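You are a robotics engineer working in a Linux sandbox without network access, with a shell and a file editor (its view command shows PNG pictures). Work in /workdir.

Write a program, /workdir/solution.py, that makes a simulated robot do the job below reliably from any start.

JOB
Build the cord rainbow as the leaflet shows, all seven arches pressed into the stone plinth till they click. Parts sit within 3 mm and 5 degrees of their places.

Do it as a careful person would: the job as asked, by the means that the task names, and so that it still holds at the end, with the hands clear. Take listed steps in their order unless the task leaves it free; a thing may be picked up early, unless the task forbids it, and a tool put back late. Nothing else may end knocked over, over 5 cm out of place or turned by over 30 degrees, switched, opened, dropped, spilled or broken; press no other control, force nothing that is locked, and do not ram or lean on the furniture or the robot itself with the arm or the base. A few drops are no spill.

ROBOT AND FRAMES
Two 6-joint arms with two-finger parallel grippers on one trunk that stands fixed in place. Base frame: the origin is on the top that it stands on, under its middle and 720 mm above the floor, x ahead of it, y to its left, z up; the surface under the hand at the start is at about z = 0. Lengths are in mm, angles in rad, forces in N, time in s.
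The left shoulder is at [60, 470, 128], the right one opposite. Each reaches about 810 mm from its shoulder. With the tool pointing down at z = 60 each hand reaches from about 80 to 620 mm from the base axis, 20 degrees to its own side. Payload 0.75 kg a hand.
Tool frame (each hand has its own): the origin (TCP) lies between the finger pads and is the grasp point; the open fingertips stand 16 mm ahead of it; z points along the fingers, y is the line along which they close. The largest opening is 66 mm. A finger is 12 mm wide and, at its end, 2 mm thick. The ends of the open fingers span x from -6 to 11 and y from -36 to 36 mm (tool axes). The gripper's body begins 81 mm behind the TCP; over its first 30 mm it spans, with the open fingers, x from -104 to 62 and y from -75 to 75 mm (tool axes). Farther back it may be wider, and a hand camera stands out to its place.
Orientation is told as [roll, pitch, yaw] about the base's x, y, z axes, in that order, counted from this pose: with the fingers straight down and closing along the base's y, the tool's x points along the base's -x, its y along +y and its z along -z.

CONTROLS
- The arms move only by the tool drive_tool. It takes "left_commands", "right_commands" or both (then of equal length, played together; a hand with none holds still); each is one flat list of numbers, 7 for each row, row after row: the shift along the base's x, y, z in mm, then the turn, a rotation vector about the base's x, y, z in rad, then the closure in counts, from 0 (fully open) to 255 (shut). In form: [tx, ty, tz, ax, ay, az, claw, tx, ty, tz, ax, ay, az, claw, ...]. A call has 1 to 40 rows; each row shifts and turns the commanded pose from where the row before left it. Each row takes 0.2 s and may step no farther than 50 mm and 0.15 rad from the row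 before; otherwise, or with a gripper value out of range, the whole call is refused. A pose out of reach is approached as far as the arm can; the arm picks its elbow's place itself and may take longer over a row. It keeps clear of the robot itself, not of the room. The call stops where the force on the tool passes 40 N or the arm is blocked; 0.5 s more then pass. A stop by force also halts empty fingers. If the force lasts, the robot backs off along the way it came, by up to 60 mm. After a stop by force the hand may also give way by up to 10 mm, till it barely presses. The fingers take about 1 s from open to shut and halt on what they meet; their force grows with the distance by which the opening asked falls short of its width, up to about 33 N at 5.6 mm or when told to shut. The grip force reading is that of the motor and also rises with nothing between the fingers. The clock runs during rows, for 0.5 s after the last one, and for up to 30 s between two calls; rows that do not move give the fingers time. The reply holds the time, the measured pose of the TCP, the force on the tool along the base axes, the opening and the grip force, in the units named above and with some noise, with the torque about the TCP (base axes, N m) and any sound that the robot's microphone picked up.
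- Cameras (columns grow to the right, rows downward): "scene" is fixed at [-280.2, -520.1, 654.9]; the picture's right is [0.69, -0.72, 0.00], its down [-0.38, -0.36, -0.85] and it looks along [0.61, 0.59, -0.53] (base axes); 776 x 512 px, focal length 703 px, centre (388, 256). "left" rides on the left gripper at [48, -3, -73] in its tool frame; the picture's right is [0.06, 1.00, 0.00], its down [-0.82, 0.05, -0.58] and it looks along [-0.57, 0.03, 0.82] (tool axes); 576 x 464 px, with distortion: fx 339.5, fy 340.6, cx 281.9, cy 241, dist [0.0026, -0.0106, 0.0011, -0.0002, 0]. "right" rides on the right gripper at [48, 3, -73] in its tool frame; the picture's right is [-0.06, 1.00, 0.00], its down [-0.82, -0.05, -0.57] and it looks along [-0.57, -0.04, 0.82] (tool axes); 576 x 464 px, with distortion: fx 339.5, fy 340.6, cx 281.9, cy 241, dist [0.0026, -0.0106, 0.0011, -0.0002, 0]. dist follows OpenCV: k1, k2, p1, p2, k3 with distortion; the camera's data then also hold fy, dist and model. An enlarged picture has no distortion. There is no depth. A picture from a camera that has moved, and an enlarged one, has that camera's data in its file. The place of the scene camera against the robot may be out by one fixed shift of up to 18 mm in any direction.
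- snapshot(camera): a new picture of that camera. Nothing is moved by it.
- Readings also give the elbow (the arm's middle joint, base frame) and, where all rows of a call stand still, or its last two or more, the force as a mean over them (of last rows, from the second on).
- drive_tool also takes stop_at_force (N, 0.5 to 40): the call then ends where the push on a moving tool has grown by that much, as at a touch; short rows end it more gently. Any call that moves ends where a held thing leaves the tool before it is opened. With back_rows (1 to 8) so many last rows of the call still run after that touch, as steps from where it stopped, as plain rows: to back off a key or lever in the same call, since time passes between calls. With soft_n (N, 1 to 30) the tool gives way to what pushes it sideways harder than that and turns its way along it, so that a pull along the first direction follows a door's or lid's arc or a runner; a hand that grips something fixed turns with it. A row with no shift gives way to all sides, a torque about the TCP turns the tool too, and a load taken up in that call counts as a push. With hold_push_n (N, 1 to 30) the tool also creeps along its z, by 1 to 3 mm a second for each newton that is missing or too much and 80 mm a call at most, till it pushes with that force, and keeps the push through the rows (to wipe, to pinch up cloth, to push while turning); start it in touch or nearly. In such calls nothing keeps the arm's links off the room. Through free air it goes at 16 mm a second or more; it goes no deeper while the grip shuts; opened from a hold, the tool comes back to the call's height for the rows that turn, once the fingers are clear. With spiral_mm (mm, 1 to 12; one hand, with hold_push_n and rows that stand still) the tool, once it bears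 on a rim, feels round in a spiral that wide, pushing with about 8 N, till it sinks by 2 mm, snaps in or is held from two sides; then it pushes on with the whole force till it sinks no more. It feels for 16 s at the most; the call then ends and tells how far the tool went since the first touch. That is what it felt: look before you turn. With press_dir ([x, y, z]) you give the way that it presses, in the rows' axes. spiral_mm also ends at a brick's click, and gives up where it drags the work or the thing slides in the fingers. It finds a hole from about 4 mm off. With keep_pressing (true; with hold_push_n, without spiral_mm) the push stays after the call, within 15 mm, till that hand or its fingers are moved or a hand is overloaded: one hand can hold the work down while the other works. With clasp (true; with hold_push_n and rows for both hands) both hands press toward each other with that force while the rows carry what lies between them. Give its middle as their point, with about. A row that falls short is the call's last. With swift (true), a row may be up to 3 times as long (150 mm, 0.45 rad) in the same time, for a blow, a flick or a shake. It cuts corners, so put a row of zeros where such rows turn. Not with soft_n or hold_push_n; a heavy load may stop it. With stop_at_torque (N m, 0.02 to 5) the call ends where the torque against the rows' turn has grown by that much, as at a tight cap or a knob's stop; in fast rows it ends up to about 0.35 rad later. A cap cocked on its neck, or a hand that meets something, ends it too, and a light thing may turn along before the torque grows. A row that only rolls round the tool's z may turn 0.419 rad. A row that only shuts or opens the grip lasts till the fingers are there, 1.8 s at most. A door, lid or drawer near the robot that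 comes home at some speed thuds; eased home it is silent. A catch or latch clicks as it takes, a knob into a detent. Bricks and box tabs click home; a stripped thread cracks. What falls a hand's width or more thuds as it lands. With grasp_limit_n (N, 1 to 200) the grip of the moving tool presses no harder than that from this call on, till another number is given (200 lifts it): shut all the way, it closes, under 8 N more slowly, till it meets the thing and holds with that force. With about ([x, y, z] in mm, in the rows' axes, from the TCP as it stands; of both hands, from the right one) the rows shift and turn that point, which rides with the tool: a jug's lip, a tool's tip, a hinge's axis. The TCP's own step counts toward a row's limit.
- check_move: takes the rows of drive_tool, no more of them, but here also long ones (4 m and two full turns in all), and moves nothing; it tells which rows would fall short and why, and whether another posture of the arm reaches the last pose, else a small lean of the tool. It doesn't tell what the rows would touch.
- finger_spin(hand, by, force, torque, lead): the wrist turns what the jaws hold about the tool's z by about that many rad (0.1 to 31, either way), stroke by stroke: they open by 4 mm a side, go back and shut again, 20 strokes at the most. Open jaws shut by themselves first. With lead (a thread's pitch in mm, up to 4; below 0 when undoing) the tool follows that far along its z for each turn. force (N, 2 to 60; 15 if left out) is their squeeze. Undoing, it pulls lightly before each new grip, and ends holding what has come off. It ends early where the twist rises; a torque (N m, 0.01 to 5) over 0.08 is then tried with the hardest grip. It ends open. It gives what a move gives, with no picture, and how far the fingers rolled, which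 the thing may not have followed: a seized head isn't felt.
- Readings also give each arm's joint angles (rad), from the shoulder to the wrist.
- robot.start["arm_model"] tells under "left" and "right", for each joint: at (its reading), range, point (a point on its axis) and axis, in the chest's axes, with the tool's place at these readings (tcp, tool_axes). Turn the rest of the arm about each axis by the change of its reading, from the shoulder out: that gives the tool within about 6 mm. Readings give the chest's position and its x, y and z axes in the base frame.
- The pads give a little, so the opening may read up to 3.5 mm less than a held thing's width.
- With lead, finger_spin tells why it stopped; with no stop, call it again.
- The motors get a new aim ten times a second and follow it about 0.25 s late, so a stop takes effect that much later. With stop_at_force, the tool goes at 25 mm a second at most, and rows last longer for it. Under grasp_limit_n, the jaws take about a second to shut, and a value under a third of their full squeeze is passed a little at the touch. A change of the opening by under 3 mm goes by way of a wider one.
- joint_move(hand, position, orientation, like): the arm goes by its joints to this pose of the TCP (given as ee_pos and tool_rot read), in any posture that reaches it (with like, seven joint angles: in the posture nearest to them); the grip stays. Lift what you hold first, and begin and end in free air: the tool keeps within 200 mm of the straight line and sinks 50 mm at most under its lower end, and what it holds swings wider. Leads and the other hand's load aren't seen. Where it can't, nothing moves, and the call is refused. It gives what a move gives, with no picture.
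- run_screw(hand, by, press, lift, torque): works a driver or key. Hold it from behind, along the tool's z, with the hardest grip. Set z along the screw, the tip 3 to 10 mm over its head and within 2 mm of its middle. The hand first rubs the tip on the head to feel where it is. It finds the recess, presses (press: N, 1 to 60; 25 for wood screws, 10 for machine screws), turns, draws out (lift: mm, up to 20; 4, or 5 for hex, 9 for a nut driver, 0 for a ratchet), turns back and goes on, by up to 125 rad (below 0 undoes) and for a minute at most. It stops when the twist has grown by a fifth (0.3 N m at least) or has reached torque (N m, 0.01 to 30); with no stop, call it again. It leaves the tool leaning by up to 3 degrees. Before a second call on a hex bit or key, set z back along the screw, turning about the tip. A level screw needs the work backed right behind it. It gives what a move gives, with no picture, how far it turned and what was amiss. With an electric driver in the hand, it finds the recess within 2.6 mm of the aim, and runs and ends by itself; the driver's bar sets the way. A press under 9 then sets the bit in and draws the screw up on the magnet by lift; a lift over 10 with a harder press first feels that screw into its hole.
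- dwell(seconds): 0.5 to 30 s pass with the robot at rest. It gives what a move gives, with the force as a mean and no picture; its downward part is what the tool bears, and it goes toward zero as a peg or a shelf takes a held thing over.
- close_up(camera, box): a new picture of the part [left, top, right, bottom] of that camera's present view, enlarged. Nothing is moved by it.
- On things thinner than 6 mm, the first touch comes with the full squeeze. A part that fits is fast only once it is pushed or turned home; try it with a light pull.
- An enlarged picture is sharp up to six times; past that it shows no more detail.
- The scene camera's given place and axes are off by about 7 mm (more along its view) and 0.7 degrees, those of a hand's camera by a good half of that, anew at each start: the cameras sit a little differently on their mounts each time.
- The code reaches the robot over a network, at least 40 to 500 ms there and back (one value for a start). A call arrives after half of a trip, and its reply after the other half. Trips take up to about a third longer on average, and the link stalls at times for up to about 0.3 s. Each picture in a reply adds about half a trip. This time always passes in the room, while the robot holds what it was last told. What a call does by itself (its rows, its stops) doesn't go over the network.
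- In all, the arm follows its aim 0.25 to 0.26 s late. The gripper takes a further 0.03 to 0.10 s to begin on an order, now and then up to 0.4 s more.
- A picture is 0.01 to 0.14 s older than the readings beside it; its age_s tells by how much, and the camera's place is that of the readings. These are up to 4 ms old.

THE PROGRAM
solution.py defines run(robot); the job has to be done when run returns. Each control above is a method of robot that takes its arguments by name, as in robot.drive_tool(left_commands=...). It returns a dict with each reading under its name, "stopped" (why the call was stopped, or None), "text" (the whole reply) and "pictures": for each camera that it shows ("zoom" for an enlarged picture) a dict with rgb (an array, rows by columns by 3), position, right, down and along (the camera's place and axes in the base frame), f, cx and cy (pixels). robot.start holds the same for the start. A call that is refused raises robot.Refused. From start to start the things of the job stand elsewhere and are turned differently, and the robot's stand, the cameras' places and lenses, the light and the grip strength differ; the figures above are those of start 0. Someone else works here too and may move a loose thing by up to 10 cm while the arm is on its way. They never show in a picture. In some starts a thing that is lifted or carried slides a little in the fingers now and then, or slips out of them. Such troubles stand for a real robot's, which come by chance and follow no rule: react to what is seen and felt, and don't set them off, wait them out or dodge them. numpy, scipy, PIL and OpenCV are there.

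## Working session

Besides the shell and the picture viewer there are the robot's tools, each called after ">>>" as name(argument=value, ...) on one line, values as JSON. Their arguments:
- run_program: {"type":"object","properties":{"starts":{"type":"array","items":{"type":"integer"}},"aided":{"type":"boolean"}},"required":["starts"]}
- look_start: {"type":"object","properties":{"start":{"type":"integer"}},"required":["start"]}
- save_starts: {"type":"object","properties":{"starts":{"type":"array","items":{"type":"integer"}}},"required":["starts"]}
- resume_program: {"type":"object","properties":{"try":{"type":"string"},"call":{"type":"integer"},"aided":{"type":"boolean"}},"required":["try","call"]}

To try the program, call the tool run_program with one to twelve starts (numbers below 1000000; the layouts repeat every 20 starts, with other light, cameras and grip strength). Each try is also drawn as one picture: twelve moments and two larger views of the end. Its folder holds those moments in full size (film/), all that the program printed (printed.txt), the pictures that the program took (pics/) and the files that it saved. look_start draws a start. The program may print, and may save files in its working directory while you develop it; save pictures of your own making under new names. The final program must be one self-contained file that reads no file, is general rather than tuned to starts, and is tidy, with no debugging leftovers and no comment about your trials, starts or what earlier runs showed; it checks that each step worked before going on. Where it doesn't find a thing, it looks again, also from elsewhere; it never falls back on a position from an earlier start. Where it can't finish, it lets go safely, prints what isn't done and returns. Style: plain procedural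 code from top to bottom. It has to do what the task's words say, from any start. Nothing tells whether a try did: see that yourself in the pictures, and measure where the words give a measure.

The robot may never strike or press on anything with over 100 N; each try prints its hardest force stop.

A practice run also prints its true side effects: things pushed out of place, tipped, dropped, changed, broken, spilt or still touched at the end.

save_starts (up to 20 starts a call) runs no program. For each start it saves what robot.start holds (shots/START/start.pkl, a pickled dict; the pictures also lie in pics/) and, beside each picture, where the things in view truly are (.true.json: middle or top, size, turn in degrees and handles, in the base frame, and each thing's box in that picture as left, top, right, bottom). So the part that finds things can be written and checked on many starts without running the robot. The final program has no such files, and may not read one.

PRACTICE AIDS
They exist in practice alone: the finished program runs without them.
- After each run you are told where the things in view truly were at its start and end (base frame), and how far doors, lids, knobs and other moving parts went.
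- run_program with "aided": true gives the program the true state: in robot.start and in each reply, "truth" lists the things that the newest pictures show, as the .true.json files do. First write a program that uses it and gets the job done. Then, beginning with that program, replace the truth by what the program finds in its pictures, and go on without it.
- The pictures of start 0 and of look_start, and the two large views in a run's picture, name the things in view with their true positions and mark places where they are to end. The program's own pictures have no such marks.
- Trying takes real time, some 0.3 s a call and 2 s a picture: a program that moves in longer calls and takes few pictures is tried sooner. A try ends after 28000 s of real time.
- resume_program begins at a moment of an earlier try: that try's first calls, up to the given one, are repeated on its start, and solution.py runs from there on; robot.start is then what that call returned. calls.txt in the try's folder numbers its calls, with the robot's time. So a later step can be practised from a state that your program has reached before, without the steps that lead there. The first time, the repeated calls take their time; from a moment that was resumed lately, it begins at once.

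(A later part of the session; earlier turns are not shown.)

```bash
cd /workdir/s; cat a_geom.py c_plan.py
```

```text
"""Builds the cord rainbow: seven arches, smallest first, from their racks into the stone plinth.

The arms' readings are some millimetres and degrees off, so one Kalman filter holds the errors of
both arms and their cameras together with the poses of the plinth and of the arch being worked on.
It is fed with the edges of the plinth and the middle lines of the cords. One hand carries an
arch while the camera of the other hand measures it against the holes. The catches are listened
to: where a click is missing, the arches are pressed again. An arch that has slipped out or has been
moved is searched for, taken up as it lies and passed from hand to hand till it is held by its crown.
Lengths are in mm, angles in rad, poses are 4 x 4 matrices in the base frame.
"""
import re
from types import SimpleNamespace

import cv2
import numpy as np
from scipy.ndimage import gaussian_filter1d, map_coordinates, uniform_filter1d
from scipy.spatial import cKDTree
from scipy.spatial.distance import cdist
from scipy.spatial.transform import Rotation

# ---------------------------------------------------------------- the kit

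NAMES = ('purple', 'blue', 'teal', 'green', 'yellow', 'orange', 'red')  # the leaflet's order
# hue and its tolerance in degrees, least saturation
COLOURS = ((284, 42, .28), (218, 19, .38), (177, 20, .38), (105, 32, .25),
           (43, 10, .58), (23.5, 9, .58), (1, 12, .52))
STONE = np.array([1.04, 1., .92])   # the plinth's colour in white light
RADII = 20. + 14 * np.arange(7)     # of the arches' middle lines
HEIGHTS = RADII + 30                # of an arch's crown over the ends of its ferrules
HOLES = np.r_[-RADII[::-1], RADII]  # along the plinth
CORD, FERRULE, PIN, HOLE = 6., 7., 15., 3.1
PLINTH_HALF, PLINTH_TOP, RACK_TOP = (125., 36.), 34., 22.
SLOT_HALF = (120., 22.)             # the piece of a rack that one arch stands on

# ---------------------------------------------------------------- the robot

HANDS = ('left', 'right')
OTHER = {'left': 'right', 'right': 'left'}
DOWN = np.diag([-1., 1., -1., 1.])
UPPER_ARM, FOREARM, HAND, FINGERTIP = (59.55, 0., 300.), 300., 200., 16.
JOINT_RANGE = np.array([[-2.4, -1.6, .5, -2.2, .3, -2.9], [2.4, 1.1, 2.9, 2.2, 2.1, 2.9]])
JOINT_STOPS = np.array([[-3., -1.8, .28, -3., .05, -3.04], [3., 1.21, 3.09, 3., 2.19, 3.04]])
LEVERS = np.array([500., 500., 400., 200., 250., 120.])  # mm that the hand moves per rad
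# a joint's command minus its reading as it turns down and up, and what the shoulder's load adds
PLAY = np.array([[-2, -27, -15, -3.5, -4.5, -4], [3, .5, 1.5, 4.5, 4, 4]]) / 1000
LOAD_PLAY = np.array([[0, -26, 0, 0, 0, 0], [0, -7, 0, 0, 0, 0]]) / 1000

# ---------------------------------------------------------------- the filter's state

# for each arm: 6 joint offsets, 3 sags, 3 shifts of its foot, 3 of its gripper, 6 for its camera
ARM = {'left': slice(0, 21), 'right': slice(21, 42)}
PLINTH, ARCH, SHAKE = slice(42, 48), slice(48, 54), slice(54, 60)
ARM_DOUBT = ([.015, .02, .02, .035, .04, .04] + [.006] * 3 + [2.5] * 3 + [.8] * 3
             + [2.5, 2.5, 5.5] + [.007] * 3)
STANDING = np.array([1, 1, .01, .0001, .0001, .02])  # how a thing on the table can be off, per mm

w = SimpleNamespace()  # all that is known of the robot and the room


class Trouble(Exception):
    """A step did not work."""


# ---------------------------------------------------------------- poses (all take stacks too)

def pose(rotation, position):
    rotation, position = np.asarray(rotation, float), np.asarray(position, float)
    T = np.zeros(np.broadcast_shapes(rotation.shape[:-2], position.shape[:-1]) + (4, 4))
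    T[..., :3, :3], T[..., :3, 3], T[..., 3, 3] = rotation, position, 1
    return T


def vector(*parts):
    return np.stack(np.broadcast_arrays(*parts), -1).astype(float)


def shift(x=0, y=0, z=0):
    return pose(np.eye(3), vector(x, y, z))


def turn(axis, angle):
    i, j = {'x': (1, 2), 'y': (2, 0), 'z': (0, 1)}[axis]
    T = shift(np.zeros(np.shape(angle)))
    T[..., i, i] = T[..., j, j] = np.cos(angle)
    T[..., j, i], T[..., i, j] = np.sin(angle), -np.sin(angle)
    return T


def nudge(d):
    """The pose given by a shift and a rotation vector."""
    rotation = Rotation.from_rotvec(d[..., 3:].reshape(-1, 3)).as_matrix()
    return pose(rotation.reshape(d.shape[:-1] + (3, 3)), d[..., :3])


def difference(A, B):
    """The shift and the rotation vector, in base axes, that lead from pose A to pose B."""
    return np.r_[B[:3, 3] - A[:3, 3], Rotation.from_matrix(B[:3, :3] @ A[:3, :3].T).as_rotvec()]


def inverse(T):
    back = np.swapaxes(T[..., :3, :3], -1, -2)
    return pose(back, -(back @ T[..., :3, 3:])[..., 0])


def place(T, points):
    return points @ np.swapaxes(T[..., :3, :3], -1, -2) + T[..., None, :3, 3]


def length(v):
    return np.linalg.norm(v, axis=-1)


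def unit(v):
    return v / np.maximum(length(v), 1e-9)[..., None]


def grid(*ranges):
    return [g.ravel() for g in np.meshgrid(*ranges)]


# ---------------------------------------------------------------- kinematics

def links(hand, q):
    """The poses of upper arm, forearm and tool."""
    upper = shift(*w.shoulder[hand]) @ turn('z', q[..., 0]) @ turn('y', q[..., 1])
    fore = upper @ shift(*UPPER_ARM) @ turn('y', q[..., 2])
    wrist = turn('z', q[..., 3]) @ turn('y', q[..., 4]) @ turn('z', q[..., 5])
    return upper, fore, fore @ shift(z=FOREARM) @ wrist @ shift(z=HAND)


def joints(hand, T):
    """The joint angles for a pose of the tool; out of reach, the elbow comes out straight."""
    d = T[..., :3, 3] - HAND * T[..., :3, 2] - w.shoulder[hand]
    upper, span = length(UPPER_ARM), length(d)
    waist = np.arctan2(d[..., 1], d[..., 0])
    slope = np.arctan2(length(d[..., :2]), d[..., 2])
    near, far = (np.arccos(np.clip((a * a + span ** 2 - b * b) / (2 * a * span), -1, 1))
                 for a, b in ((upper, FOREARM), (FOREARM, upper)))
    shoulder = slope - near - np.arctan2(UPPER_ARM[0], UPPER_ARM[2])
    M = turn('y', -slope - far) @ turn('z', -waist) @ T
    return vector(waist, shoulder, slope + far - shoulder, np.arctan2(M[..., 1, 2], M[..., 0, 2]),
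                  np.arccos(np.clip(M[..., 2, 2], -1, 1)), np.arctan2(M[..., 2, 1], -M[..., 2, 0]))


def room_in_joints(q):
    return np.minimum(q - JOINT_RANGE[0], JOINT_RANGE[1] - q).min(-1)


def loads(q):
    """How much more than usual the arm's weight pulls on shoulder, elbow and wrist."""
    fore = np.sin(q[1] + q[2])
    hand_out = fore * np.cos(q[4]) + np.cos(q[1] + q[2]) * np.sin(q[4]) * np.cos(q[3])
    return np.sin(q[1] + .2) + fore + .3 * hand_out - 1, fore + .3 * hand_out - 1, hand_out


def joint_errors(hand, q, x):
    """What the true joint angles have more than the readings q."""
    errors = x[..., ARM[hand]]
    return errors[..., :6] + (errors[..., 6:9] * loads(q)) @ np.eye(6)[[1, 2, 4]]


def tool_pose(hand, q=None, x=None):
    """Where the tool truly is at the readings q."""
    q, x = w.q[hand] if q is None else q, w.x if x is None else x
    foot, gripper = (pose(np.eye(3), x[..., ARM[hand]][..., i:i + 3]) for i in (9, 12))
    return foot @ links(hand, q + joint_errors(hand, q, x))[2] @ gripper


def true_joints(hand):
    return joints(hand, tool_pose(hand))


def readings_for(hand, T):
    """The readings at which the tool truly has the pose T."""
    errors = w.x[ARM[hand]]
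    q = joints(hand, shift(*-errors[9:12]) @ T @ shift(*-errors[12:15]))
    return q - joint_errors(hand, q - errors[:6], w.x)


def camera_pose(picture, x=None):
    x, name = w.x if x is None else x, picture['camera']
    return tool_pose(name, picture['q'], x) @ w.mount[name] @ nudge(x[..., ARM[name]][..., 15:])


def plinth_pose(x=None):
    """Its origin is the middle of its top, x runs along the holes."""
    return w.plinth @ nudge((w.x if x is None else x)[..., PLINTH])


def arch_pose(x=None):
    """Its origin is the crown of the middle line, x runs across the span, z away from the pins."""
    x = w.x if x is None else x
    carrier = tool_pose(w.holder, x=x) if w.holder else np.eye(4)
    return carrier @ w.arch @ nudge(x[..., ARCH])


def seat_pose(k, x=None):
    return plinth_pose(x) @ shift(z=HEIGHTS[k])


# ---------------------------------------------------------------- shapes, as rows of x, y, z, radius

def arch_line(k, step, short=0.):
    """Points and directions of an arch's middle line, up to `short` of its ferrules' ends."""
    half = RADII[k] * (np.pi / 2 - 1) + HEIGHTS[k] - short
    s = np.linspace(-half, half, 2 * int(half / step) + 1)
    a = np.clip(s / RADII[k], -np.pi / 2, np.pi / 2)
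    points = vector(RADII[k] * np.sin(a), 0, RADII[k] * (np.cos(a) - 1 + abs(a)) - abs(s))
    return points, vector(np.cos(a), 0, -np.sin(a))


def pin_tips(k):
    return vector([-RADII[k], RADII[k]], 0, -HEIGHTS[k] - PIN)


def plinth_edges():
    """Points and directions of the top's outline and of the empty holes' rims, and which are rims."""
    (long, wide), t, s = PLINTH_HALF, np.linspace(-.94, .94, 30), np.linspace(-.85, .85, 10)
    points, directions = [], []
    for side in (-1, 1):
        points += [vector(t * long, side * wide, 0), vector(side * long, s * wide, 0)]
        directions += [vector(0 * t - side, 0, 0), vector(0, 0 * s + side, 0)]
    hole, a = grid(HOLES[abs(HOLES) > RADII[0] + 14 * w.seated - 7], np.arange(8) * np.pi / 4)
    points.append(vector(hole + HOLE * np.cos(a), HOLE * np.sin(a), 0))
    directions.append(vector(-np.sin(a), np.cos(a), 0))
    points = np.vstack(points)
    return points, np.vstack(directions), np.arange(len(points)) >= len(points) - len(a)


def finger_edges(width):
    """Points and directions of the fingertips' outline, as their own camera sees it."""
    starts = np.array([(12, 8, 1), (8.8, 0, 16), (-1.1, 0, 16)]) + (0, width / 2, 0)
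    ends = np.array([(8.8, 2, 16), (-1.1, 0, 16), (-3.6, 0, 1)]) + (0, width / 2, 0)
    points = (starts + np.linspace(.2, .85, 8)[:, None, None] * (ends - starts)).reshape(-1, 3)
    directions = np.tile(unit(ends - starts), (8, 1))
    return np.vstack([points, points * (1, -1, 1)]), np.vstack([directions, directions * (-1, 1, -1)])


def balls_at(T, balls):
    centres = place(T, balls[:, :3])
    return np.concatenate([centres, np.broadcast_to(balls[:, 3:], centres.shape[:-1] + (1,))], -1)


def arch_balls(k):
    line = arch_line(k, 7, 3)[0]
    return np.vstack([np.c_[line, np.full(len(line), CORD)], np.c_[pin_tips(k) + (0, 0, 3), (3, 3)]])


def gripper_balls(width):
    up, across, side = grid((1, 6, 12, 19, 27, 36, 47, 60, 74, 87), (-1, 0, 1), (-1, 1))
    radius = 1 + .205 * np.minimum(up, 63)
    half = np.minimum(6 + .3 * up, 25) - radius
    fingers = vector(across * half, side * (width / 2 + radius), FINGERTIP - up, radius)
    x, out, side = grid((-7, 7), (32, 42), (-1, 1))
    knuckles = vector(x, side * (width / 2 + out), -84, 10)
    x, y = grid((-12, 12), np.linspace(-63, 63, 8))
    body = [(0, 0, -125, 32), (0, 0, -165, 32), (0, 0, -200, 40), (52, 0, -80, 12),
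            (-50, 0, -125, 20), (-82, 12, -120, 27), (-82, -12, -120, 27)]
    return np.vstack([fingers, knuckles, vector(x, y, -94, 14), body])


def arm_balls(hand, q, width, load=()):
    """The arm at the true joint angles q; load are the balls of what it holds, in the tool's frame."""
    upper, fore, tool = links(hand, q)
    return np.concatenate([
        balls_at(tool, np.vstack([gripper_balls(width), np.reshape(load, (-1, 4))])),
        balls_at(fore, vector(0, 0, np.linspace(0, 255, 7), 36)),
        balls_at(upper, vector(0, 0, np.linspace(140, 300, 4), 45))], -2)


def held_balls(hand):
    if w.holder != hand:
        return np.zeros((0, 4))
    return balls_at(w.arch @ nudge(w.x[ARCH]), arch_balls(w.k))


def present_balls(hand):
    return arm_balls(hand, true_joints(hand), w.width[hand])


def standing_balls(skip=None):
    """The arches that are in no hand, and the trunk."""
    poses = {**w.loose, **{k: seat_pose(k) for k in range(w.seated)}}
    z = np.arange(30, 500, 50)
    trunk = vector(-.3 * np.maximum(z - 80, 0), 0, z, 55)
    return np.vstack([trunk] + [balls_at(T, arch_balls(k)) for k, T in poses.items() if k != skip])


def plinth_balls():
    if w.plinth is None:
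        return np.zeros((0, 4))
    x, y = grid(np.linspace(-112, 112, 11), (-23, 0, 23))
    return balls_at(plinth_pose(), vector(x, y, -15, 18))


def over_ground(balls):
    """For each stack of balls, its least distance from the table, the racks and the plinth."""
    distance = balls[..., 2]
    for top, half in [(plinth_pose(), PLINTH_HALF)] + [(T, SLOT_HALF) for T in w.slots.values()]:
        points = place(inverse(top), balls[..., :3])
        beyond = np.concatenate([abs(points[..., :2]) - half, points[..., 2:]], -1)
        distance = np.minimum(distance, length(np.maximum(beyond, 0)) + np.minimum(beyond.max(-1), 0))
    return (distance - balls[..., 3]).min(-1)


def hidden(eye, points, balls, behind_too=False):
    """Which points a ball covers, seen from the eye."""
    centres, rays = balls[:, :3] - eye, points - eye
    along = unit(rays) @ centres.T
    covers = (centres ** 2).sum(1) - along ** 2 < balls[:, 3] ** 2
    in_front = behind_too | (along < length(rays)[:, None])
    return (covers & in_front & (along > 15)).any(1)


# ---------------------------------------------------------------- planning

MARGIN = 22.                # kept from everything on the way
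CANOPY = 165.               # no arch stands higher; an empty hand travels above it
TIP_MIDDLE = 3.             # of the pads, along the tool's x
PICK_WIDTH = 22.            # opening of the fingers between the arches of a rack
CLEAR_WIDTH = 38.           # and on both sides of the seated ones
FIRM = 24.                  # a push with this force in N is not made any harder
HAND_OVER_COST = 130.       # a grip has to be this much better to be worth a change of hands
HOVER = HEIGHTS * .25 + 46  # an arch this far above its seat is clear of the one below


def travel(a, b):
    return length((a - b) * LEVERS)


def obstacles(hand, skip=None):
    other = OTHER[hand]
    arm = arm_balls(other, true_joints(other), w.width[other], held_balls(other))
    return np.vstack([standing_balls(skip), plinth_balls(), arm + (0, 0, 0, 15)])


def gap(balls, others):
    """For each stack of balls, its least distance from the others."""
    nearest = (cdist(balls[..., :3].reshape(-1, 3), others[:, :3]) - others[:, 3]).min(1)
    return (nearest.reshape(balls.shape[:-1]) - balls[..., 3]).min(-1)


def clearance(hand, q, others, floor):
    """For each posture, the room to the obstacles, to the floor and to where leaflets may lean."""
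    balls = arm_balls(hand, q, w.width[hand], held_balls(hand))
    x, _, z, radius = np.moveaxis(balls, -1, 0)
    return vector(gap(balls, others), (z - radius).min(-1) - floor,
                  (np.maximum(345 + .35 * z - x, z - 265) - radius).min(-1))


def plan_route(hand, goal):
    """Postures that lead to the goal clear of everything, by two other postures at most."""
    start, others = true_joints(hand), obstacles(hand)
    floor = RACK_TOP if w.holder == hand else CANOPY
    at_ends = clearance(hand, np.array([start, goal]), others, floor) - 2
    known = {}

    def free(i, j):
        if (i, j) not in known:
            q = np.linspace(nodes[i], nodes[j], int(travel(nodes[i], nodes[j]) / 15) + 2)
            from_start, from_goal = (at + travel(q, end)[:, None] * (.15, .3, 0)
                                     for at, end in zip(at_ends, (start, goal)))
            need = np.minimum(np.minimum(from_start, from_goal), MARGIN)
            known[i, j] = all((clearance(hand, q[part], others, floor) >= need[part]).all()
                              for part in (np.s_[len(q) // 2 % 4::4], np.s_[:]))
        return known[i, j]

    nodes = np.array([start, goal])
    if free(0, 1):
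        return [goal]
    for spread in (50, 110):
        share = np.clip(w.random.uniform(-.4, 1.4, (400, 1)), 0, 1)
        detours = w.random.normal(size=(400, 6)) - (0, 1, 0, 0, 0, 0)  # mostly upward
        vias = start + share * (goal - start) + spread * detours / LEVERS
        vias = vias[room_in_joints(vias) > 0]
        wanted = MARGIN, MARGIN, min(MARGIN, at_ends[:, 2].min())
        vias = vias[(clearance(hand, vias, others, floor) >= wanted).all(1)]
        nodes, known = np.vstack([start, goal, vias[:120]]), {}
        far = travel(nodes[:, None], nodes)
        cost = far[0][:, None] + far + far[1] + 40 * (far > 0)
        checked = 0
        for i, j in zip(*np.unravel_index(np.argsort(cost, axis=None), cost.shape)):
            if min(i, j) > 1 and free(0, i) and free(j, 1):
                checked += 1
                if i == j or free(i, j):
                    return [nodes[i], goal] if i == j else [nodes[i], nodes[j], goal]
                if checked > 150:
                    break
    raise Trouble(f'no free way for the {hand} hand')


def plan_view(hand, points, distances, slopes, unlike=(), arch=None, extra=None, roll=.5):
    """A posture from which the hand's camera sees the points, from another side than the places
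    `unlike`, and an arch in that pose not edge on. extra are balls that will be in the way."""
    n, centre, uniform = 6000, (points.min(0) + points.max(0)) / 2, w.random.uniform
    facing_back = np.array([[0, -1, 0, 0], [-1, 0, 0, 0], [0, 0, -1, 0], [0, 0, 0, 1.]])
    cameras = (shift(*centre) @ turn('z', uniform(-np.pi, np.pi, n))
               @ turn('y', np.pi / 2 - uniform(*slopes, n)) @ shift(z=uniform(*distances, n))
               @ facing_back @ turn('z', w.random.normal(0, roll, n)) @ turn('x', uniform(-.4, .2, n)))
    tools = cameras @ inverse(w.mount[hand])
    q, tips = joints(hand, tools), tools[:, :3, 3]
    good = (room_in_joints(q) > .1) & (tips[:, 0] > 70) & (tips[:, 2] > CANOPY + 35) & (abs(tips[:, 1]) < 520)
    q, cameras = q[good], cameras[good]
    eyes = cameras[:, :3, 3]
    framed = in_picture(w.lens[hand], place(inverse(cameras), points), 15)
    stretched = np.maximum(.9 - q[:, 2], 0)
    cost = .25 * travel(q, true_joints(hand)) + 1000 * (1 - framed.mean(1)) + 500 * stretched
    for eye in unlike:
        angle = np.arccos(np.clip(unit(eyes - centre) @ unit(eye - centre), -1, 1))
        cost += 600 * np.maximum(1 - angle / .8, 0)
    if arch is not None:
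        cost += 1500 * np.maximum(.48 - abs(unit(eyes - centre) @ arch[:3, 1]), 0)
    extra = np.zeros((0, 4)) if extra is None else extra
    others, best = np.vstack([obstacles(hand), extra]), (np.inf, None)
    covers = np.vstack([others[others[:, 2] > CANOPY - 60], standing_balls(w.k)])
    for i in np.argsort(cost)[:400]:
        if cost[i] > best[0]:
            break
        if (clearance(hand, q[i], others, CANOPY) > MARGIN + 8).all():
            own = balls_at(links(hand, q[i])[2], gripper_balls(66)) + (0, 0, 0, 2)
            total = cost[i] + 700 * hidden(eyes[i], points, np.vstack([covers, own])).mean()
            best = min(best, (total, i), key=lambda pair: pair[0])
    if best[1] is None:
        raise Trouble(f'no place to look from for the {hand} hand')
    return q[best[1]]


def clear_of(hand, T, direction, least):
    """The nearest pose beyond `least` in that direction where the hand has room, as far as it gets."""
    farther = np.arange(0, 130, 10)
    poses = pose(np.eye(3), np.outer(least + farther, direction)) @ T
    q = joints(hand, poses)
    room = clearance(hand, q, obstacles(hand, w.k), 0)[:, 0]
    passable = np.cumprod((room_in_joints(q) > -.1) & (room > min(room[0], 5) - 2))
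    return poses[np.argmax(np.where(passable, np.minimum(room, MARGIN) - .02 * farther, -np.inf))]


def way_out(hand, k):
    """The direction in which the held arch comes clear of what it stands in or lies among."""
    if arch_pose()[2, 2] > .97:
        return arch_pose()[:3, 2]
    bearing, slope = grid(np.arange(18) * np.pi / 9, (.15, .4, .65, .9, 1.25, np.pi / 2))
    ways = vector(np.cos(slope) * np.cos(bearing), np.cos(slope) * np.sin(bearing), np.sin(slope))
    tools = pose(np.eye(3), ways[:, None] * np.arange(8, 150, 8)[:, None]) @ tool_pose(hand)
    balls = balls_at(tools, np.vstack([held_balls(hand), gripper_balls(12)]))
    room = np.minimum(gap(balls, standing_balls(k)), over_ground(balls))
    room[room_in_joints(joints(hand, tools)) < -.1] = -2
    return ways[np.argmax(np.minimum(room, 12).sum(1) + 6 * np.minimum(room, 0).sum(1) + 10 * slope)]


# ---------------------------------------------------------------- grips: the tool's poses on an arch

def astride(flip, depth):
    """The tool pointing down on a cord along x, its fingertips that far past the cord's middle."""
    return DOWN @ turn('z', flip) @ shift(-TIP_MIDDLE, 0, depth - FINGERTIP)


def strain(hand, poses):
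    """How awkward each pose of the tool is for the arm; infinite where it does not reach."""
    q = joints(hand, poses)
    room = room_in_joints(q)
    return np.where(room > -.1, 150 * np.maximum(.3 - room, 0) + 1.5 * abs(q[..., 5]), np.inf)


def seating_strain(hand, k, grips):
    """For the arch turned either way round, and each grip: how awkward it is to seat."""
    seats = seat_pose(k) @ turn('z', np.array([[0], [np.pi]])) @ grips
    return np.maximum(strain(hand, seats), strain(hand, shift(z=HOVER[k]) @ seats))


def crown_grips(hand, k):
    """The grips by which this hand can seat arch k, and their costs."""
    pitch, roll, flip, depth = grid(np.radians(6 * np.arange(-5, 6)), np.radians(4.5 * np.arange(-7, 8)),
                                    (0, np.pi), (7.5, 5.5))
    grips = turn('y', pitch) @ turn('x', roll) @ astride(flip, depth)
    costs = 100 * pitch ** 2 + 150 * roll ** 2 + 4 * (7.5 - depth) + seating_strain(hand, k, grips).min(0)
    if k:
        below = balls_at(shift(z=HEIGHTS[k - 1] - HEIGHTS[k]), arch_balls(k - 1))
        costs += 12 * np.maximum(1.5 - gap(balls_at(grips, gripper_balls(2 * CORD - 1)), below), 0)
    return grips[np.isfinite(costs)], costs[np.isfinite(costs)]


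def side_grips(k):
    """Grips across the cord, and their costs: the best leave the crown free for the other hand."""
    arc, around, pitch, flip, depth = grid(np.linspace(-1, 1, 16), np.radians(np.arange(-180, 180, 15)),
                                           np.radians([-40, -20, 0, 20, 40]), (0, np.pi), (4.5, 7.))
    points, directions = arch_line(k, 1, FERRULE + 4)
    index = np.int32((arc + 1) / 2 * (len(points) - 1))
    on_line = shift(*points[index].T) @ turn('y', np.arctan2(-directions[index, 2], directions[index, 0]))
    grips = on_line @ turn('x', around) @ turn('y', pitch) @ astride(flip, depth)
    good = abs(grips[:, 1, 2]) > .6
    in_the_way = (length(points[index]) < 28 + .2 * RADII[k]) | (grips[:, 2, 2] < -.45)
    costs = 60 * pitch ** 2 + 2 * (7 - depth) + 12 * abs(abs(arc) - .6) + 60 * in_the_way
    return grips[good], costs[good]


def plan_grasp(k, arch, grips_of):
    """Of the grips and costs of each hand, the best for the arch where it is: cost, hand and grip."""
    around = np.vstack([standing_balls(k), balls_at(arch, arch_balls(k)) - (0, 0, 0, 3)])
    best = np.inf, None, None
    for hand, (grips, costs) in grips_of.items():
        tools = arch @ grips
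        costs = costs + 60 * np.maximum(tools[:, 2, 2] + .85, 0) + np.maximum.reduce(
            [strain(hand, T) for T in (tools, tools @ shift(z=-45), shift(z=35) @ tools)])
        costs += 60 * sum(length(tools[:, :3, 3] - spot) < 20 for spot in w.tried)
        good = np.flatnonzero(np.isfinite(costs) & (tools[:, 2, 2] < -.35))
        good = good[np.argsort(costs[good])]
        for some in np.split(good, range(100, len(good), 100)):
            if not len(some) or costs[some[0]] > best[0]:
                break
            way_in = tools[some] @ shift(z=[[0], [-22], [-44]])
            balls = arm_balls(hand, joints(hand, way_in), PICK_WIDTH)
            room, ground = gap(balls, around).min(0), over_ground(balls[0])
            total = (costs[some] + 1.5 * np.maximum(7 - room, 0) ** 2 + 50 * np.maximum(2.5 - room, 0)
                     + 4 * np.maximum(2.5 - ground, 0) ** 2)
            total[(room < -3) | (ground < -1)] = np.inf
            if total.min() < best[0]:
                best = total.min(), hand, grips[some[total.argmin()]]
    return best


def plan_pressing():
    """The hand that best reaches down on both sides of the seated arches, and its pose at each
    crown, from the top as far as the fingers are long."""
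    pitch, flip = grid(np.radians(np.arange(-30, 31, 5)), (0, np.pi))
    grips = turn('y', pitch) @ astride(flip, 7.5)
    tools = np.array([seat_pose(k) @ grips for k in range(w.seated)[:-6:-1]])
    costs = np.array([strain(hand, np.vstack([shift(z=40) @ tools[:1], tools])).max(0) for hand in HANDS])
    side, best = np.unravel_index(np.argmin(costs + 100 * pitch ** 2), costs.shape)
    return (HANDS[side], tools[:, best]) if np.isfinite(costs[side, best]) else (None, None)


def plan_hand_over(grips, costs):
    """A posture in which the holder offers its arch, and one of these grips for the other hand."""
    giver, taker, n = w.holder, OTHER[w.holder], 30000
    if not len(grips):
        return None
    held = inverse(w.arch @ nudge(w.x[ARCH]))
    apart = gap(balls_at(grips, gripper_balls(PICK_WIDTH)), balls_at(held, gripper_balls(PICK_WIDTH)))
    costs = costs + .3 * np.maximum(14 - apart, 0) ** 2 + np.where(apart < 3, np.inf, 0)
    chosen = w.random.choice(np.argsort(costs)[:30], n)
    rotations = Rotation.from_quat(w.random.normal(size=(n, 4))).as_matrix()
    arches = pose(rotations, w.random.uniform((170, -130, 230), (340, 170, 380), (n, 3)))
    giving, taking = arches @ held, arches @ grips[chosen]
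    costs = costs[chosen] + 20 * (giving[:, 2, 2] + taking[:, 2, 2])
    for hand, T in (giver, giving), (taker, taking):
        costs += strain(hand, T) + strain(hand, T @ shift(z=-50))
    things = np.vstack([standing_balls(), plinth_balls()])
    for i in np.argsort(costs)[:min(np.isfinite(costs).sum(), 300)]:
        q, other = joints(giver, giving[i]), joints(taker, taking[i])
        arms = arm_balls(giver, q, PICK_WIDTH), arm_balls(taker, other, PICK_WIDTH)
        if (gap(arms[0][-11:], arms[1]) > MARGIN and gap(arms[1][-11:], arms[0]) > MARGIN
                and (clearance(giver, q, things, RACK_TOP) > MARGIN).all()
                and (clearance(taker, other, things, CANOPY - 20) > MARGIN).all()):
            return q, grips[chosen[i]]
    return None
```

```bash
cd /workdir/s; cat d_move.py e_task.py
```

```text
# ---------------------------------------------------------------- moving

def read_pose(reply, hand):
    rotation = Rotation.from_euler('xyz', reply[hand + '_tool_rot']).as_matrix()
    return pose(rotation, reply[hand + '_ee_pos']) @ DOWN


def note(reply):
    for hand in HANDS:
        w.q[hand], w.width[hand] = joints(hand, read_pose(reply, hand)), reply[hand + '_width']
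        w.force[hand], w.posture[hand] = reply[hand + '_ft_force'], reply[hand + '_joint angles']


def holds(hand):
    return 8 < w.width[hand] < 16


def bears(hand):
    """Whether the hand rests on something; the joints' friction alone reads less."""
    return w.force[hand][2] > 14


def anchor(hand):
    """Commands the pose that the arm has. At the start and after a stop, its command is not known."""
    w.aim[hand] = np.clip(w.q[hand], *JOINT_STOPS)
    T = links(hand, w.aim[hand])[2] @ DOWN
    note(ask('joint_move', hand=hand, position=T[:3, 3].tolist(), like=list(w.posture[hand]),
             orientation=Rotation.from_matrix(T[:3, :3]).as_euler('xyz').tolist()))


def drive(hand, aims, still=1):
    """Commands these joint angles, one in each row."""
    aims = np.vstack([w.aim[hand], *(np.clip(aim, *JOINT_STOPS) for aim in aims)])
    rows, poses = [], links(hand, aims)[2]
    for a, b in zip(poses, poses[1:]):
        step = difference(a, b)
        parts = int(max(length(step[:3]) / 48, length(step[3:]) / .145)) + 1
        rows += [np.r_[step / parts, w.claw[hand]]] * parts
    rows += [np.r_[np.zeros(6), w.claw[hand]]] * still
    w.aim[hand] = aims[-1]
    for first in range(0, len(rows), 40):
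        reply = ask('drive_tool', **{hand + '_commands': np.ravel(rows[first:first + 40]).tolist()})
        note(reply)
        ended = reply['stopped'] or ''.join(re.findall('.*out of reach.*', reply['text']))
        if ended:
            anchor(hand)
            anchor(OTHER[hand])
        if w.holder and not holds(w.holder):
            w.lost, w.holder = arch_pose()[:2, 3], None
            raise Trouble(f'the {NAMES[w.k]} arch slipped out')
        if ended:
            raise Trouble(ended)


def follow(hand, path, learn=False):
    """Moves through these readings. Friction holds each joint till its command is some way ahead,
    so that play is added; short free moves teach how wide it is."""
    at, aim, aims, way = w.q[hand], w.aim[hand], [], np.zeros(6)
    for q in path:
        low, high = PLAY + LOAD_PLAY * loads(q)[0] + w.play[hand]
        moves = abs(q - at) * LEVERS > .35
        way = np.where(moves, np.sign(q - at), way)
        aim, at = np.where(moves, q + np.where(way > 0, high, low), aim), np.where(moves, q, at)
        aims.append(aim)
    drive(hand, aims)
    if learn and travel(at, w.q[hand]) < 12:
        shares = np.where([way < 0, way > 0], .6, .25)  # some of a miss is common to both ways
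        w.play[hand] = np.clip(w.play[hand] + shares * (at - w.q[hand]) * abs(way), -.018, .018)


def eased(rows):
    t = np.linspace(0, 1, int(np.ceil(rows)) + 1)[1:]
    return t - np.sin(2 * np.pi * t) / (4 * np.pi)


def go(hand, goal):
    """Travels to the true joint angles `goal`, round whatever is in the way."""
    at, path, speed = true_joints(hand), [], 25 if w.holder == hand else 35
    for q in plan_route(hand, goal):
        poses = links(hand, np.linspace(at, q, 8))[2]
        steps = np.array([difference(a, b) for a, b in zip(poses, poses[1:])])
        rows = 1 + np.maximum(length(steps[:, :3]) / speed, length(steps[:, 3:]) / .1).sum()
        path += [readings_for(hand, T) for T in links(hand, at + np.outer(eased(rows), q - at))[2]]
        at = q
    w.play[hand] = w.play[hand] / 2  # friction differs from place to place
    follow(hand, path)
    loosen(ARM[hand], [.0005] * 6 + [0] * 15)


def straight(hand, T, speed=8., learn=True):
    """Moves the tool along a line, by about `speed` mm in a row."""
    start = tool_pose(hand)
    step = difference(start, T)
    if room_in_joints(joints(hand, T)) < -.2:
        raise Trouble(f'the {hand} hand does not reach there')
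    path = []
    for t in eased(max(length(step[:3]) / speed, length(step[3:]) * 150 / speed, 2)):
        part = nudge(t * step)
        path.append(readings_for(hand, pose(part[:3, :3] @ start[:3, :3], start[:3, 3] + part[:3, 3])))
    follow(hand, path, learn)


def settle(hand, T, tolerance, tries=5):
    """Corrects till the fingertips are within the tolerance of where the pose T has them."""
    for number in range(tries):
        step = difference(tool_pose(hand), T)
        if max(length(step[:3]), 60 * length(step[3:])) < tolerance:
            break
        straight(hand, T)
        if length(tool_pose(hand)[:3, 3] - T[:3, 3]) > (7 if number else 12):
            raise Trouble(f'the {hand} hand is blocked')
        if bears(hand):
            break


def open_to(hand, width):
    claw = int(np.clip(255 - 3.82 * width, 0, 255))
    if claw != w.claw[hand]:
        rows = 2 + abs(claw - w.claw[hand]) // 50
        w.claw[hand] = claw
        drive(hand, [], rows)


def park(hand):
    goal = joints(hand, shift(250, .92 * w.shoulder[hand][1], 330) @ DOWN)
    if travel(goal, true_joints(hand)) > 60:
        go(hand, goal)


def look_from(hand, points, *view, **options):
    open_to(hand, 66)
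    go(hand, plan_view(hand, points, *view, **options))


# ---------------------------------------------------------------- finding the things

TABLE_SPOTS = [(260, 300), (280, -190), (300, 430), (280, -60), (180, 210), (280, -300), (380, 250),
               (380, -150), (380, 50), (180, 50)]


def patch(x, y, z=PLINTH_TOP, half=110):
    return vector(*grid((x - half, x, x + half), (y - half, y, y + half)), z)


def plinth_points():
    return place(plinth_pose(), vector(*grid(np.linspace(-125, 125, 7), (-36, 0, 36)), 0))


def holes_in(picture):
    eye = camera_pose(picture)[:3, 3]
    distance = 1.2 * eye[2] if w.plinth is None else length(eye - plinth_pose()[:3, 3])
    return find_holes(picture, 2 * HOLE * picture['f'] / distance)


def spot_plinth(picture):
    """Looks for the plinth anywhere in the picture: by its holes, or by the arches in it."""
    before = w.plinth, w.x.copy(), w.cov.copy()
    if w.seated:
        k, holes = w.seated - 1, None
        T, share = search_standing([picture], k, PLINTH_TOP)
        if share[0] < .5:
            return False
        w.plinth = T @ shift(z=-HEIGHTS[k])
        forget(PLINTH, 3 * STANDING)
    else:
        holes = holes_in(picture)
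        if holes is None:
            return False
        along, middle = np.polyfit(holes[0], on_level(picture, holes[1], PLINTH_TOP), 1)
        w.plinth = shift(*middle) @ turn('z', np.arctan2(along[1], along[0]))
        forget(PLINTH, 25 * STANDING)
    if before[0] is not None and w.plinth[:3, 0] @ before[0][:3, 0] < 0:
        w.plinth = w.plinth @ turn('z', np.pi)
    if track(picture, plinth_parts(), holes):
        w.plinth, w.x, w.cov = before
        return False
    return True


def plinth_parts():
    return ['plinth', w.seated - 1] if w.seated else ['plinth']


def find_plinth(hands):
    spots = [(270, 90), (280, -40), (290, 230), (400, 30), (180, 100), (300, -180), (300, 350)]
    if w.plinth is not None:
        spots = [plinth_pose()[:2, 3]] * 2 + spots
    eyes = []
    for x, y in spots:
        for hand in sorted(hands, key=lambda hand: abs(y - w.shoulder[hand][1])):
            try:
                look_from(hand, patch(x, y), (340, 450), (.7, 1.4), unlike=eyes[-1:])
            except Trouble:
                continue
            picture = take(hand)
            eyes.append(camera_pose(picture)[:3, 3])
            if spot_plinth(picture):
                return
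    raise Trouble('the plinth is not to be found')


def calibrate(hand):
    """Learns the errors of an arm and its camera from views of the plinth and of its own fingers."""
    park(OTHER[hand])
    eyes, pictures = [], []
    for _ in range(9):
        look_from(hand, plinth_points(), (270, 420), (.55, 1.4), unlike=eyes[-3:], roll=.9)
        picture = take(hand)
        eyes.append(camera_pose(picture)[:3, 3])
        if not track(picture, ['plinth'], holes_in(picture)) or spot_plinth(picture):
            pictures.append(picture)
        else:
            find_plinth([hand])
        if len(pictures) >= 4:
            fingers = dict(pictures[-1], rgb=np.mean([p['rgb'] for p in pictures], 0))  # all else is blurred
            if not track(fingers, ['fingers']):
                w.balance[hand] = STONE / np.median(np.vstack([stone_colours(p) for p in pictures]), 0)
                return pictures
    raise Trouble(f'the {hand} camera could not be calibrated')


def spot_arches(pictures, wanted, enough):
    """Notes those of the wanted arches that the pictures show upright in a rack; returns the rest."""
    missing = []
    for k in wanted:
        T, shares = search_standing(pictures, k, RACK_TOP)
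        if shares.max() > .7 and shares[shares > .3].sum() > enough:
            w.loose[k], w.slots[k] = T, T @ shift(z=-HEIGHTS[k])
        else:
            missing.append(k)
    return missing


def look_at_table(x, y, pictures):
    """A picture of that spot, from another side than the last ones."""
    eyes = [camera_pose(picture)[:3, 3] for picture in pictures[-3:]]
    hands = sorted(HANDS, key=lambda hand: abs(y - w.shoulder[hand][1]))
    hand = hands[len(pictures) // 2 % 2] if abs(y) < 150 else hands[0]
    park(OTHER[hand])
    look_from(hand, patch(x, y, 40), (300, 430), (.75, 1.4), unlike=eyes)
    return take(hand)


def find_arches(wanted, pictures):
    """Finds these arches in their racks."""
    wanted = spot_arches(pictures, wanted, 1.4)
    for x, y in 2 * TABLE_SPOTS:
        if wanted:
            pictures = pictures[-9:] + [look_at_table(x, y, pictures)]
            wanted = spot_arches(pictures, wanted, 1.4)
    if wanted:
        raise Trouble('not to be found: ' + ', '.join(NAMES[k] for k in wanted))


def locate(pictures, k):
    """Finds arch k anew in these pictures, in any pose. Returns whether that worked."""
    T, shares = search_anyhow(pictures, k)
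    if np.sort(shares)[-3:].mean() < .55:
        return False
    w.arch = inverse(tool_pose(w.holder)) @ T if w.holder else T
    forget(ARCH, [3, 3, 3] + [4 / HEIGHTS[k]] * 3)
    return sum(not track(picture, ['arch']) for picture in pictures) >= 2


def search_table(k):
    """Finds arch k in any pose, beginning where it was lost, and notes what else has been moved."""
    spots = sorted(TABLE_SPOTS, key=lambda spot: length(spot - w.lost))
    for x, y in [w.lost, w.lost] + spots:
        pictures = []
        for _ in range(4):
            pictures.append(look_at_table(x, y, pictures))
        spot_arches(pictures, range(k + 1, 7), 1.4)
        if locate(pictures, k):
            w.loose[k] = arch_pose()
            return
    raise Trouble(f'the {NAMES[k]} arch is not to be found')


def find_held(k):
    """Shows the held arch to the other hand, which finds out how it sits in the fingers now."""
    hand, pictures = OTHER[w.holder], []
    park(hand)
    go(w.holder, joints(w.holder, shift(240, .15 * w.shoulder[w.holder][1], 290) @ DOWN))
    for _ in range(4):
        eyes = [camera_pose(picture)[:3, 3] for picture in pictures]
        look_from(hand, arch_points(k, arch_pose()), (280, 430), (-.2, 1.3), eyes, arch_pose())
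        pictures.append(take(hand))
    before = w.arch @ nudge(w.x[ARCH])
    if not locate(pictures, k) or length(cord_between_fingers(k, w.arch @ nudge(w.x[ARCH]))) > 15:
        w.arch = before
        forget(ARCH, [3, 1.5, 3, .08, .05, .03])
        raise Trouble(f'the held {NAMES[k]} arch could not be made out')


# ---------------------------------------------------------------- taking an arch

def arch_points(k, T):
    return place(T, arch_line(k, HEIGHTS[k] / 7)[0])


def cord_between_fingers(k, held):
    """The way from the middle of the pads to the cord, for the arch at `held` in the tool's frame."""
    line = place(held, arch_line(k, 1)[0]) - (TIP_MIDDLE, 0, FINGERTIP - 6)
    return line[length(line).argmin()]


def lose(k, what):
    w.lost = w.loose.pop(k)[:2, 3]
    raise Trouble(f'the {NAMES[k]} arch {what}')


def measure_arch(picture):
    """Measures the arch being worked on, also if it is somewhat off. Returns whether that worked."""
    if not track(picture, ['arch']):
        return True
    if not w.holder:
        return False
    spread = np.array([8, 1, 5, .15, .25, .04])
    T, share = best_match([picture], w.k, np.repeat(arch_pose()[None], 25, 0), spread)
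    if share[0] < .4:
        return False
    w.arch = inverse(tool_pose(w.holder)) @ T
    forget(ARCH, [3, 1.5, 3, .08, .05, .03])
    return not track(picture, ['arch'])


def choose_grasp(k, hands):
    """By the crown if that has room, else by a side."""
    cost, hand, grip = plan_grasp(k, w.loose[k], {hand: crown_grips(hand, k) for hand in hands})
    if cost > HAND_OVER_COST:
        by_side = plan_grasp(k, w.loose[k], dict.fromkeys(hands, side_grips(k)))
        if by_side[0] + HAND_OVER_COST < cost:
            cost, hand, grip = by_side
    if hand is None:
        raise Trouble(f'no hand can take the {NAMES[k]} arch as it lies')
    return hand, grip


def grasp(hand, grip):
    """Closes the hand on the arch, measuring it on the way. Returns whether the hand holds it."""
    open_to(hand, PICK_WIDTH)
    above = clear_of(hand, arch_pose() @ grip, -(arch_pose() @ grip)[:3, 2], 40)
    go(hand, joints(hand, above))
    settle(hand, above, 2.5, 3)
    for back, tolerance in ((18, 1.5), (0, 1.2)):
        if track(take(hand), ['near arch']):
            break
        settle(hand, arch_pose() @ grip @ shift(z=-back), tolerance)
    else:
        open_to(hand, 0)
        if holds(hand):
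            return True
        open_to(hand, PICK_WIDTH)
    straight(hand, above)
    return False


def take_hold(hand, k):
    """From now on the arch rides with this hand, its cord midway between the fingers."""
    held = inverse(tool_pose(hand)) @ arch_pose()
    held[1, 3] -= cord_between_fingers(k, held)[1]
    w.holder, w.arch = hand, held @ turn('z', np.pi * seating_strain(hand, k, inverse(held)).argmin())
    forget(ARCH, [1.5, 1, 1.5, .04, .03, .02])


def back_off(hand):
    straight(hand, clear_of(hand, tool_pose(hand), -tool_pose(hand)[:3, 2], 35), learn=False)


def pick(k):
    """Takes arch k from wherever it is and lifts it clear."""
    if k not in w.loose:
        search_table(k)
    hand = choose_grasp(k, HANDS)[0]
    upright = abs(w.loose[k][2, 2]) > .97
    park(OTHER[hand])
    w.arch, eyes = w.loose[k], []
    forget(ARCH, [3, 3, .5, .02, .005, .06] if upright else [2, 2, 2, .03, .03, .03])
    for _ in range(2):
        look_from(hand, arch_points(k, w.arch), (220, 340), (.7, 1.2), eyes, w.arch)
        eyes.append(tool_pose(hand)[:3, 3])
        if not track(take(hand), ['arch']):
            break
    else:
        lose(k, 'is not where it was')
    w.loose[k] = arch_pose()
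    grip = choose_grasp(k, [hand])[1]
    w.tried.append((w.loose[k] @ grip)[:3, 3])
    if not grasp(hand, grip):
        lose(k, 'was missed')
    w.tried = []
    take_hold(hand, k)
    del w.loose[k]
    way = way_out(hand, k)
    straight(hand, shift(*(PIN + 5) * way) @ tool_pose(hand), 4, learn=False)
    straight(hand, clear_of(hand, tool_pose(hand), way, 12 if upright else 80))
    if not upright:
        find_held(k)


def fit_to_seat(k):
    """Whether the hand has the arch by its crown, in a way that lets it be seated."""
    grip = inverse(w.arch @ nudge(w.x[ARCH]))
    by_crown = length(grip[:3, 3]) < 25 and grip[2, 2] < -.6
    return by_crown and np.isfinite(seating_strain(w.holder, k, grip)[0, 0])


def hand_over(k):
    """The other hand takes the arch: by its crown if that hand reaches the seat, else by a side."""
    giver, taker = w.holder, OTHER[w.holder]
    plan = plan_hand_over(*crown_grips(taker, k)) or plan_hand_over(*side_grips(k))
    if not plan:
        raise Trouble(f'the {NAMES[k]} arch cannot be handed over')
    posture, grip = plan
    park(taker)
    go(giver, posture)
    loosen(ARCH, [1, 1, 1, .04, .04, .04])
    eyes = []
    while len(eyes) < 2:
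        look_from(taker, arch_points(k, arch_pose()), (200, 340), (-.2, 1.3), eyes, arch_pose())
        eyes.append(tool_pose(taker)[:3, 3])
        if not measure_arch(take(taker)):
            raise Trouble(f'the held {NAMES[k]} arch could not be measured')
    if not grasp(taker, grip):
        raise Trouble(f'the {taker} hand missed the {NAMES[k]} arch')
    take_hold(taker, k)
    open_to(giver, PICK_WIDTH)
    straight(giver, tool_pose(giver) @ shift(z=-50), learn=False)
    park(giver)


# ---------------------------------------------------------------- seating an arch

def over_seat(k, height):
    """The tool's pose that has the held arch this high above its seat."""
    return shift(z=height) @ seat_pose(k) @ inverse(w.arch @ nudge(w.x[ARCH]))


def pins_off(k):
    """How far the worse pin is beside its hole, and the heights of both over the plinth."""
    tips = place(inverse(plinth_pose()) @ arch_pose(), pin_tips(k))
    return length((tips - pin_tips(k))[:, :2]).max(), tips[:, 2]


def pins_are_in(k, depth):
    off, heights = pins_off(k)
    return off < 2.5 and heights.max() < -depth


def watch(hand, k, unlike=()):
    """Sends the free hand to where it sees the plinth and the arch over it."""
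    points = [plinth_points()[::2]] + [arch_points(k, shift(z=z) @ seat_pose(k)) for z in (PIN, HOVER[k])]
    coming = [arm_balls(hand, joints(hand, over_seat(k, z)), 12) for z in (0, HOVER[k])]
    look_from(OTHER[hand], np.vstack(points), (300, 480), (.4, .9), unlike, plinth_pose(), np.vstack(coming))


def check_plinth(hand):
    picture = take(hand)
    if track(picture, plinth_parts()) and not spot_plinth(picture):
        find_plinth([hand])


def check_held(hand, k):
    """Measures the held arch against the plinth. Returns whether both were as they were thought to be."""
    loosen(ARCH, [.3] * 3 + [.004] * 3)
    picture = take(OTHER[hand], np.vstack([plinth_points(), arch_points(k, arch_pose())]))
    if not track(picture, plinth_parts() + ['arch']):
        return True
    if track(picture, plinth_parts()):
        check_plinth(OTHER[hand])
    else:
        measure_arch(picture)
    return False


def measure_held(hand, k):
    """Measures the held arch from two sides, and from the hand that holds it."""
    agreeing = 0
    for _ in range(6):
        agreeing = agreeing + 1 if check_held(hand, k) else 0
        if agreeing == 2:
            track(take(hand), ['near arch'])
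            return
        watch(hand, k, [tool_pose(OTHER[hand])[:3, 3]])
    raise Trouble(f'the held {NAMES[k]} arch could not be measured')


def lower_pins(hand, k):
    """Steers the pins into their holes from just above. Returns whether both went in."""
    for number in range(10):
        off, heights = pins_off(k)
        if heights.min() < 3.5 and off < .6 + .06 * number or pins_are_in(k, 2.5):
            break
        straight(hand, over_seat(k, PIN + max(heights.mean() - 3, min(heights.mean(), 2))), 2)
    for depth in (3, 5, 7):
        straight(hand, over_seat(k, PIN - depth), 1.5, learn=False)
        off, heights = pins_off(k)
        if off > 2.5 or heights.max() < -2.5 or heights.max() > 1.5 and bears(hand):
            break
    return pins_are_in(k, 2.5)


def press(hand, seated, clicks):
    """Pushes the tool down past the pose `seated`, harder each time, till the count of arches
    clicked in has come up to `clicks`. Returns whether it has."""
    aside = np.zeros(2)
    for depth in (3, 7, 12, 17):
        straight(hand, shift(*aside, -depth) @ seated, 3, learn=False)
        drift = tool_pose(hand)[:3, 3] - seated[:3, 3]
        if w.clicks >= clicks or drift[2] < -3 or length(w.force[hand]) > FIRM:
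            break
        aside -= drift[:2] / 2
    return w.clicks >= clicks


def insert(hand, k):
    """Brings the held arch into its holes and presses it down."""
    watch(hand, k)
    check_plinth(OTHER[hand])
    go(hand, joints(hand, over_seat(k, HOVER[k])))
    measure_held(hand, k)
    for _ in range(5):
        if not fit_to_seat(k):
            raise Trouble(f'the {NAMES[k]} arch has turned in the fingers')
        settle(hand, over_seat(k, max(pins_off(k)[1].mean(), 8) + PIN), 2, 3)
        straight(hand, over_seat(k, PIN + 8))
        if check_held(hand, k):
            clicks = w.clicks + 1
            if lower_pins(hand, k):
                if press(hand, over_seat(k, 0), clicks) or check_held(hand, k) and pins_are_in(k, 8):
                    return
            straight(hand, over_seat(k, PIN + 10), 3)
        measure_held(hand, k)
    raise Trouble(f'the pins of the {NAMES[k]} arch did not go in')


def let_go(hand, width):
    """Opens while still pressing, since the slightest pull undoes the catch."""
    w.loose[w.k], w.holder = arch_pose(), None
    open_to(hand, width)
    back_off(hand)


def height_over_seat(hand, k):
    """How far the higher leg of arch k stands over its seat; infinite if it isn't seen in its holes."""
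    points, eyes = np.vstack([plinth_points(), arch_points(k, seat_pose(k))]), []
    for _ in range(3):
        w.arch = seat_pose(k)
        forget(ARCH, [.3, .3, 4, .008, .03, .005])
        if not track(take(hand, points), ['plinth', 'arch']):
            return pins_off(k)[1].max() + PIN
        eyes.append(tool_pose(hand)[:3, 3])
        look_from(hand, points, (280, 450), (.4, .9), eyes, plinth_pose())
        check_plinth(hand)
    return np.inf


def check_seated(hand, k):
    """Makes sure that the arch just let go stands low in its holes."""
    if height_over_seat(OTHER[hand], k) > (2 if w.clicks > k else 5):
        lose(k, 'is not in its seat')
    del w.loose[k]
    w.seated = k + 1


def press_home():
    """If a click is missing, presses the seated arches again. To get at one, the fingers reach down
    on both sides of the larger ones and slide along them with a light grip."""
    hand, tools = plan_pressing()
    if w.clicks >= w.seated or hand is None:
        return
    above = shift(z=40) @ tools[0]
    park(OTHER[hand])
    open_to(hand, CLEAR_WIDTH)
    go(hand, joints(hand, above))
    settle(hand, above, 1.5)
    for tool in 2 * [*tools, *tools[-2::-1]]:
        if w.clicks < w.seated:
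            settle(hand, tool, 1)
            open_to(hand, 2 * CORD - 2)
            press(hand, tool, w.seated)
            open_to(hand, CLEAR_WIDTH)
    straight(hand, above)
    back_off(hand)


# ---------------------------------------------------------------- the job

def survey():
    """Finds the plinth, calibrates both arms on it and finds the arches."""
    park('right')
    find_plinth(HANDS)
    w.plinth = plinth_pose()
    forget(slice(0, 48), np.r_[ARM_DOUBT, ARM_DOUBT, 25 * STANDING])  # one glimpse is not to be built on
    find_arches(range(7), calibrate('left') + calibrate('right'))


def build():
    """Seats the next arch, from wherever it is now."""
    k = w.k = w.seated
    if w.holder:
        find_held(k)
    else:
        pick(k)
    for _ in range(3):
        if not fit_to_seat(k):
            hand_over(k)
    hand = w.holder
    insert(hand, k)
    let_go(hand, CLEAR_WIDTH)
    check_seated(hand, k)


def free_hands():
    """Opens and draws back each empty hand that a trouble has left close to something."""
    for hand in HANDS:
        if hand != w.holder and clearance(hand, true_joints(hand), obstacles(hand), 0)[0] < MARGIN / 2:
            open_to(hand, max(w.width[hand], PICK_WIDTH))
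            back_off(hand)


def keep_at(step, attempts):
    """Does a step; after a trouble, it begins again from the state that this has left."""
    for attempt in range(attempts):
        try:
            if attempt:
                free_hands()
            return step()
        except Trouble as trouble:
            if attempt == attempts - 1:
                raise
            print(f'Going on after a trouble: {trouble}.')


def put_back(hand, k):
    """Lowers a held arch onto the rack that it came from and lets it go there."""
    upright = w.slots[k] @ shift(z=HEIGHTS[k]) @ turn('z', np.array([0, np.pi]))
    tools = upright @ inverse(w.arch @ nudge(w.x[ARCH]))
    tool = tools[strain(hand, tools).argmin()]
    go(hand, joints(hand, clear_of(hand, tool, (0, 0, 1), 35)))
    settle(hand, shift(z=PIN + 4) @ tool, 1)
    straight(hand, shift(z=PIN - 8) @ tool, 2, learn=False)
    let_go(hand, PICK_WIDTH)


def set_up(robot):
    start = robot.start
    w.robot, w.lens, w.random = robot, start['pictures'], np.random.default_rng(1)
    chest = np.array(start['chest position'])
    w.shoulder = {hand: chest + start['arm_model'][hand]['point'][1] for hand in HANDS}
    w.mount = {hand: inverse(read_pose(start, hand)) @ stated_pose(w.lens[hand]) for hand in HANDS}
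    w.q, w.width, w.force, w.posture, w.clicks = {}, {}, {}, {}, 0
    note(start)
    w.aim, w.play, w.claw = dict(w.q), dict.fromkeys(HANDS, np.zeros((2, 6))), dict.fromkeys(HANDS, 0)
    w.balance = dict.fromkeys(HANDS, np.ones(3))
    w.x, w.cov = np.zeros(60), np.diag(np.square(2 * ARM_DOUBT + [1] * 18))
    w.plinth, w.arch, w.holder, w.k, w.seated = None, np.eye(4), None, 0, 0
    w.loose, w.slots, w.lost, w.tried = {}, {}, None, []


def run(robot):
    set_up(robot)
    try:
        for hand in HANDS:
            anchor(hand)
        keep_at(survey, 4)
        for _ in NAMES:
            keep_at(build, 12)
            keep_at(press_home, 3)
        if w.clicks < len(NAMES):
            print(f'All arches stand in their holes, but only {w.clicks} were heard to click in.')
    except Trouble as trouble:
        print(f'Not done: {trouble}. Not seated: {", ".join(NAMES[w.seated:])}.')
    for hand in HANDS:
        try:
            if w.holder == hand:
                put_back(hand, w.k)
            park(hand)
        except Trouble as trouble:
            print(f'The {hand} hand stays where it is: {trouble}.')
```

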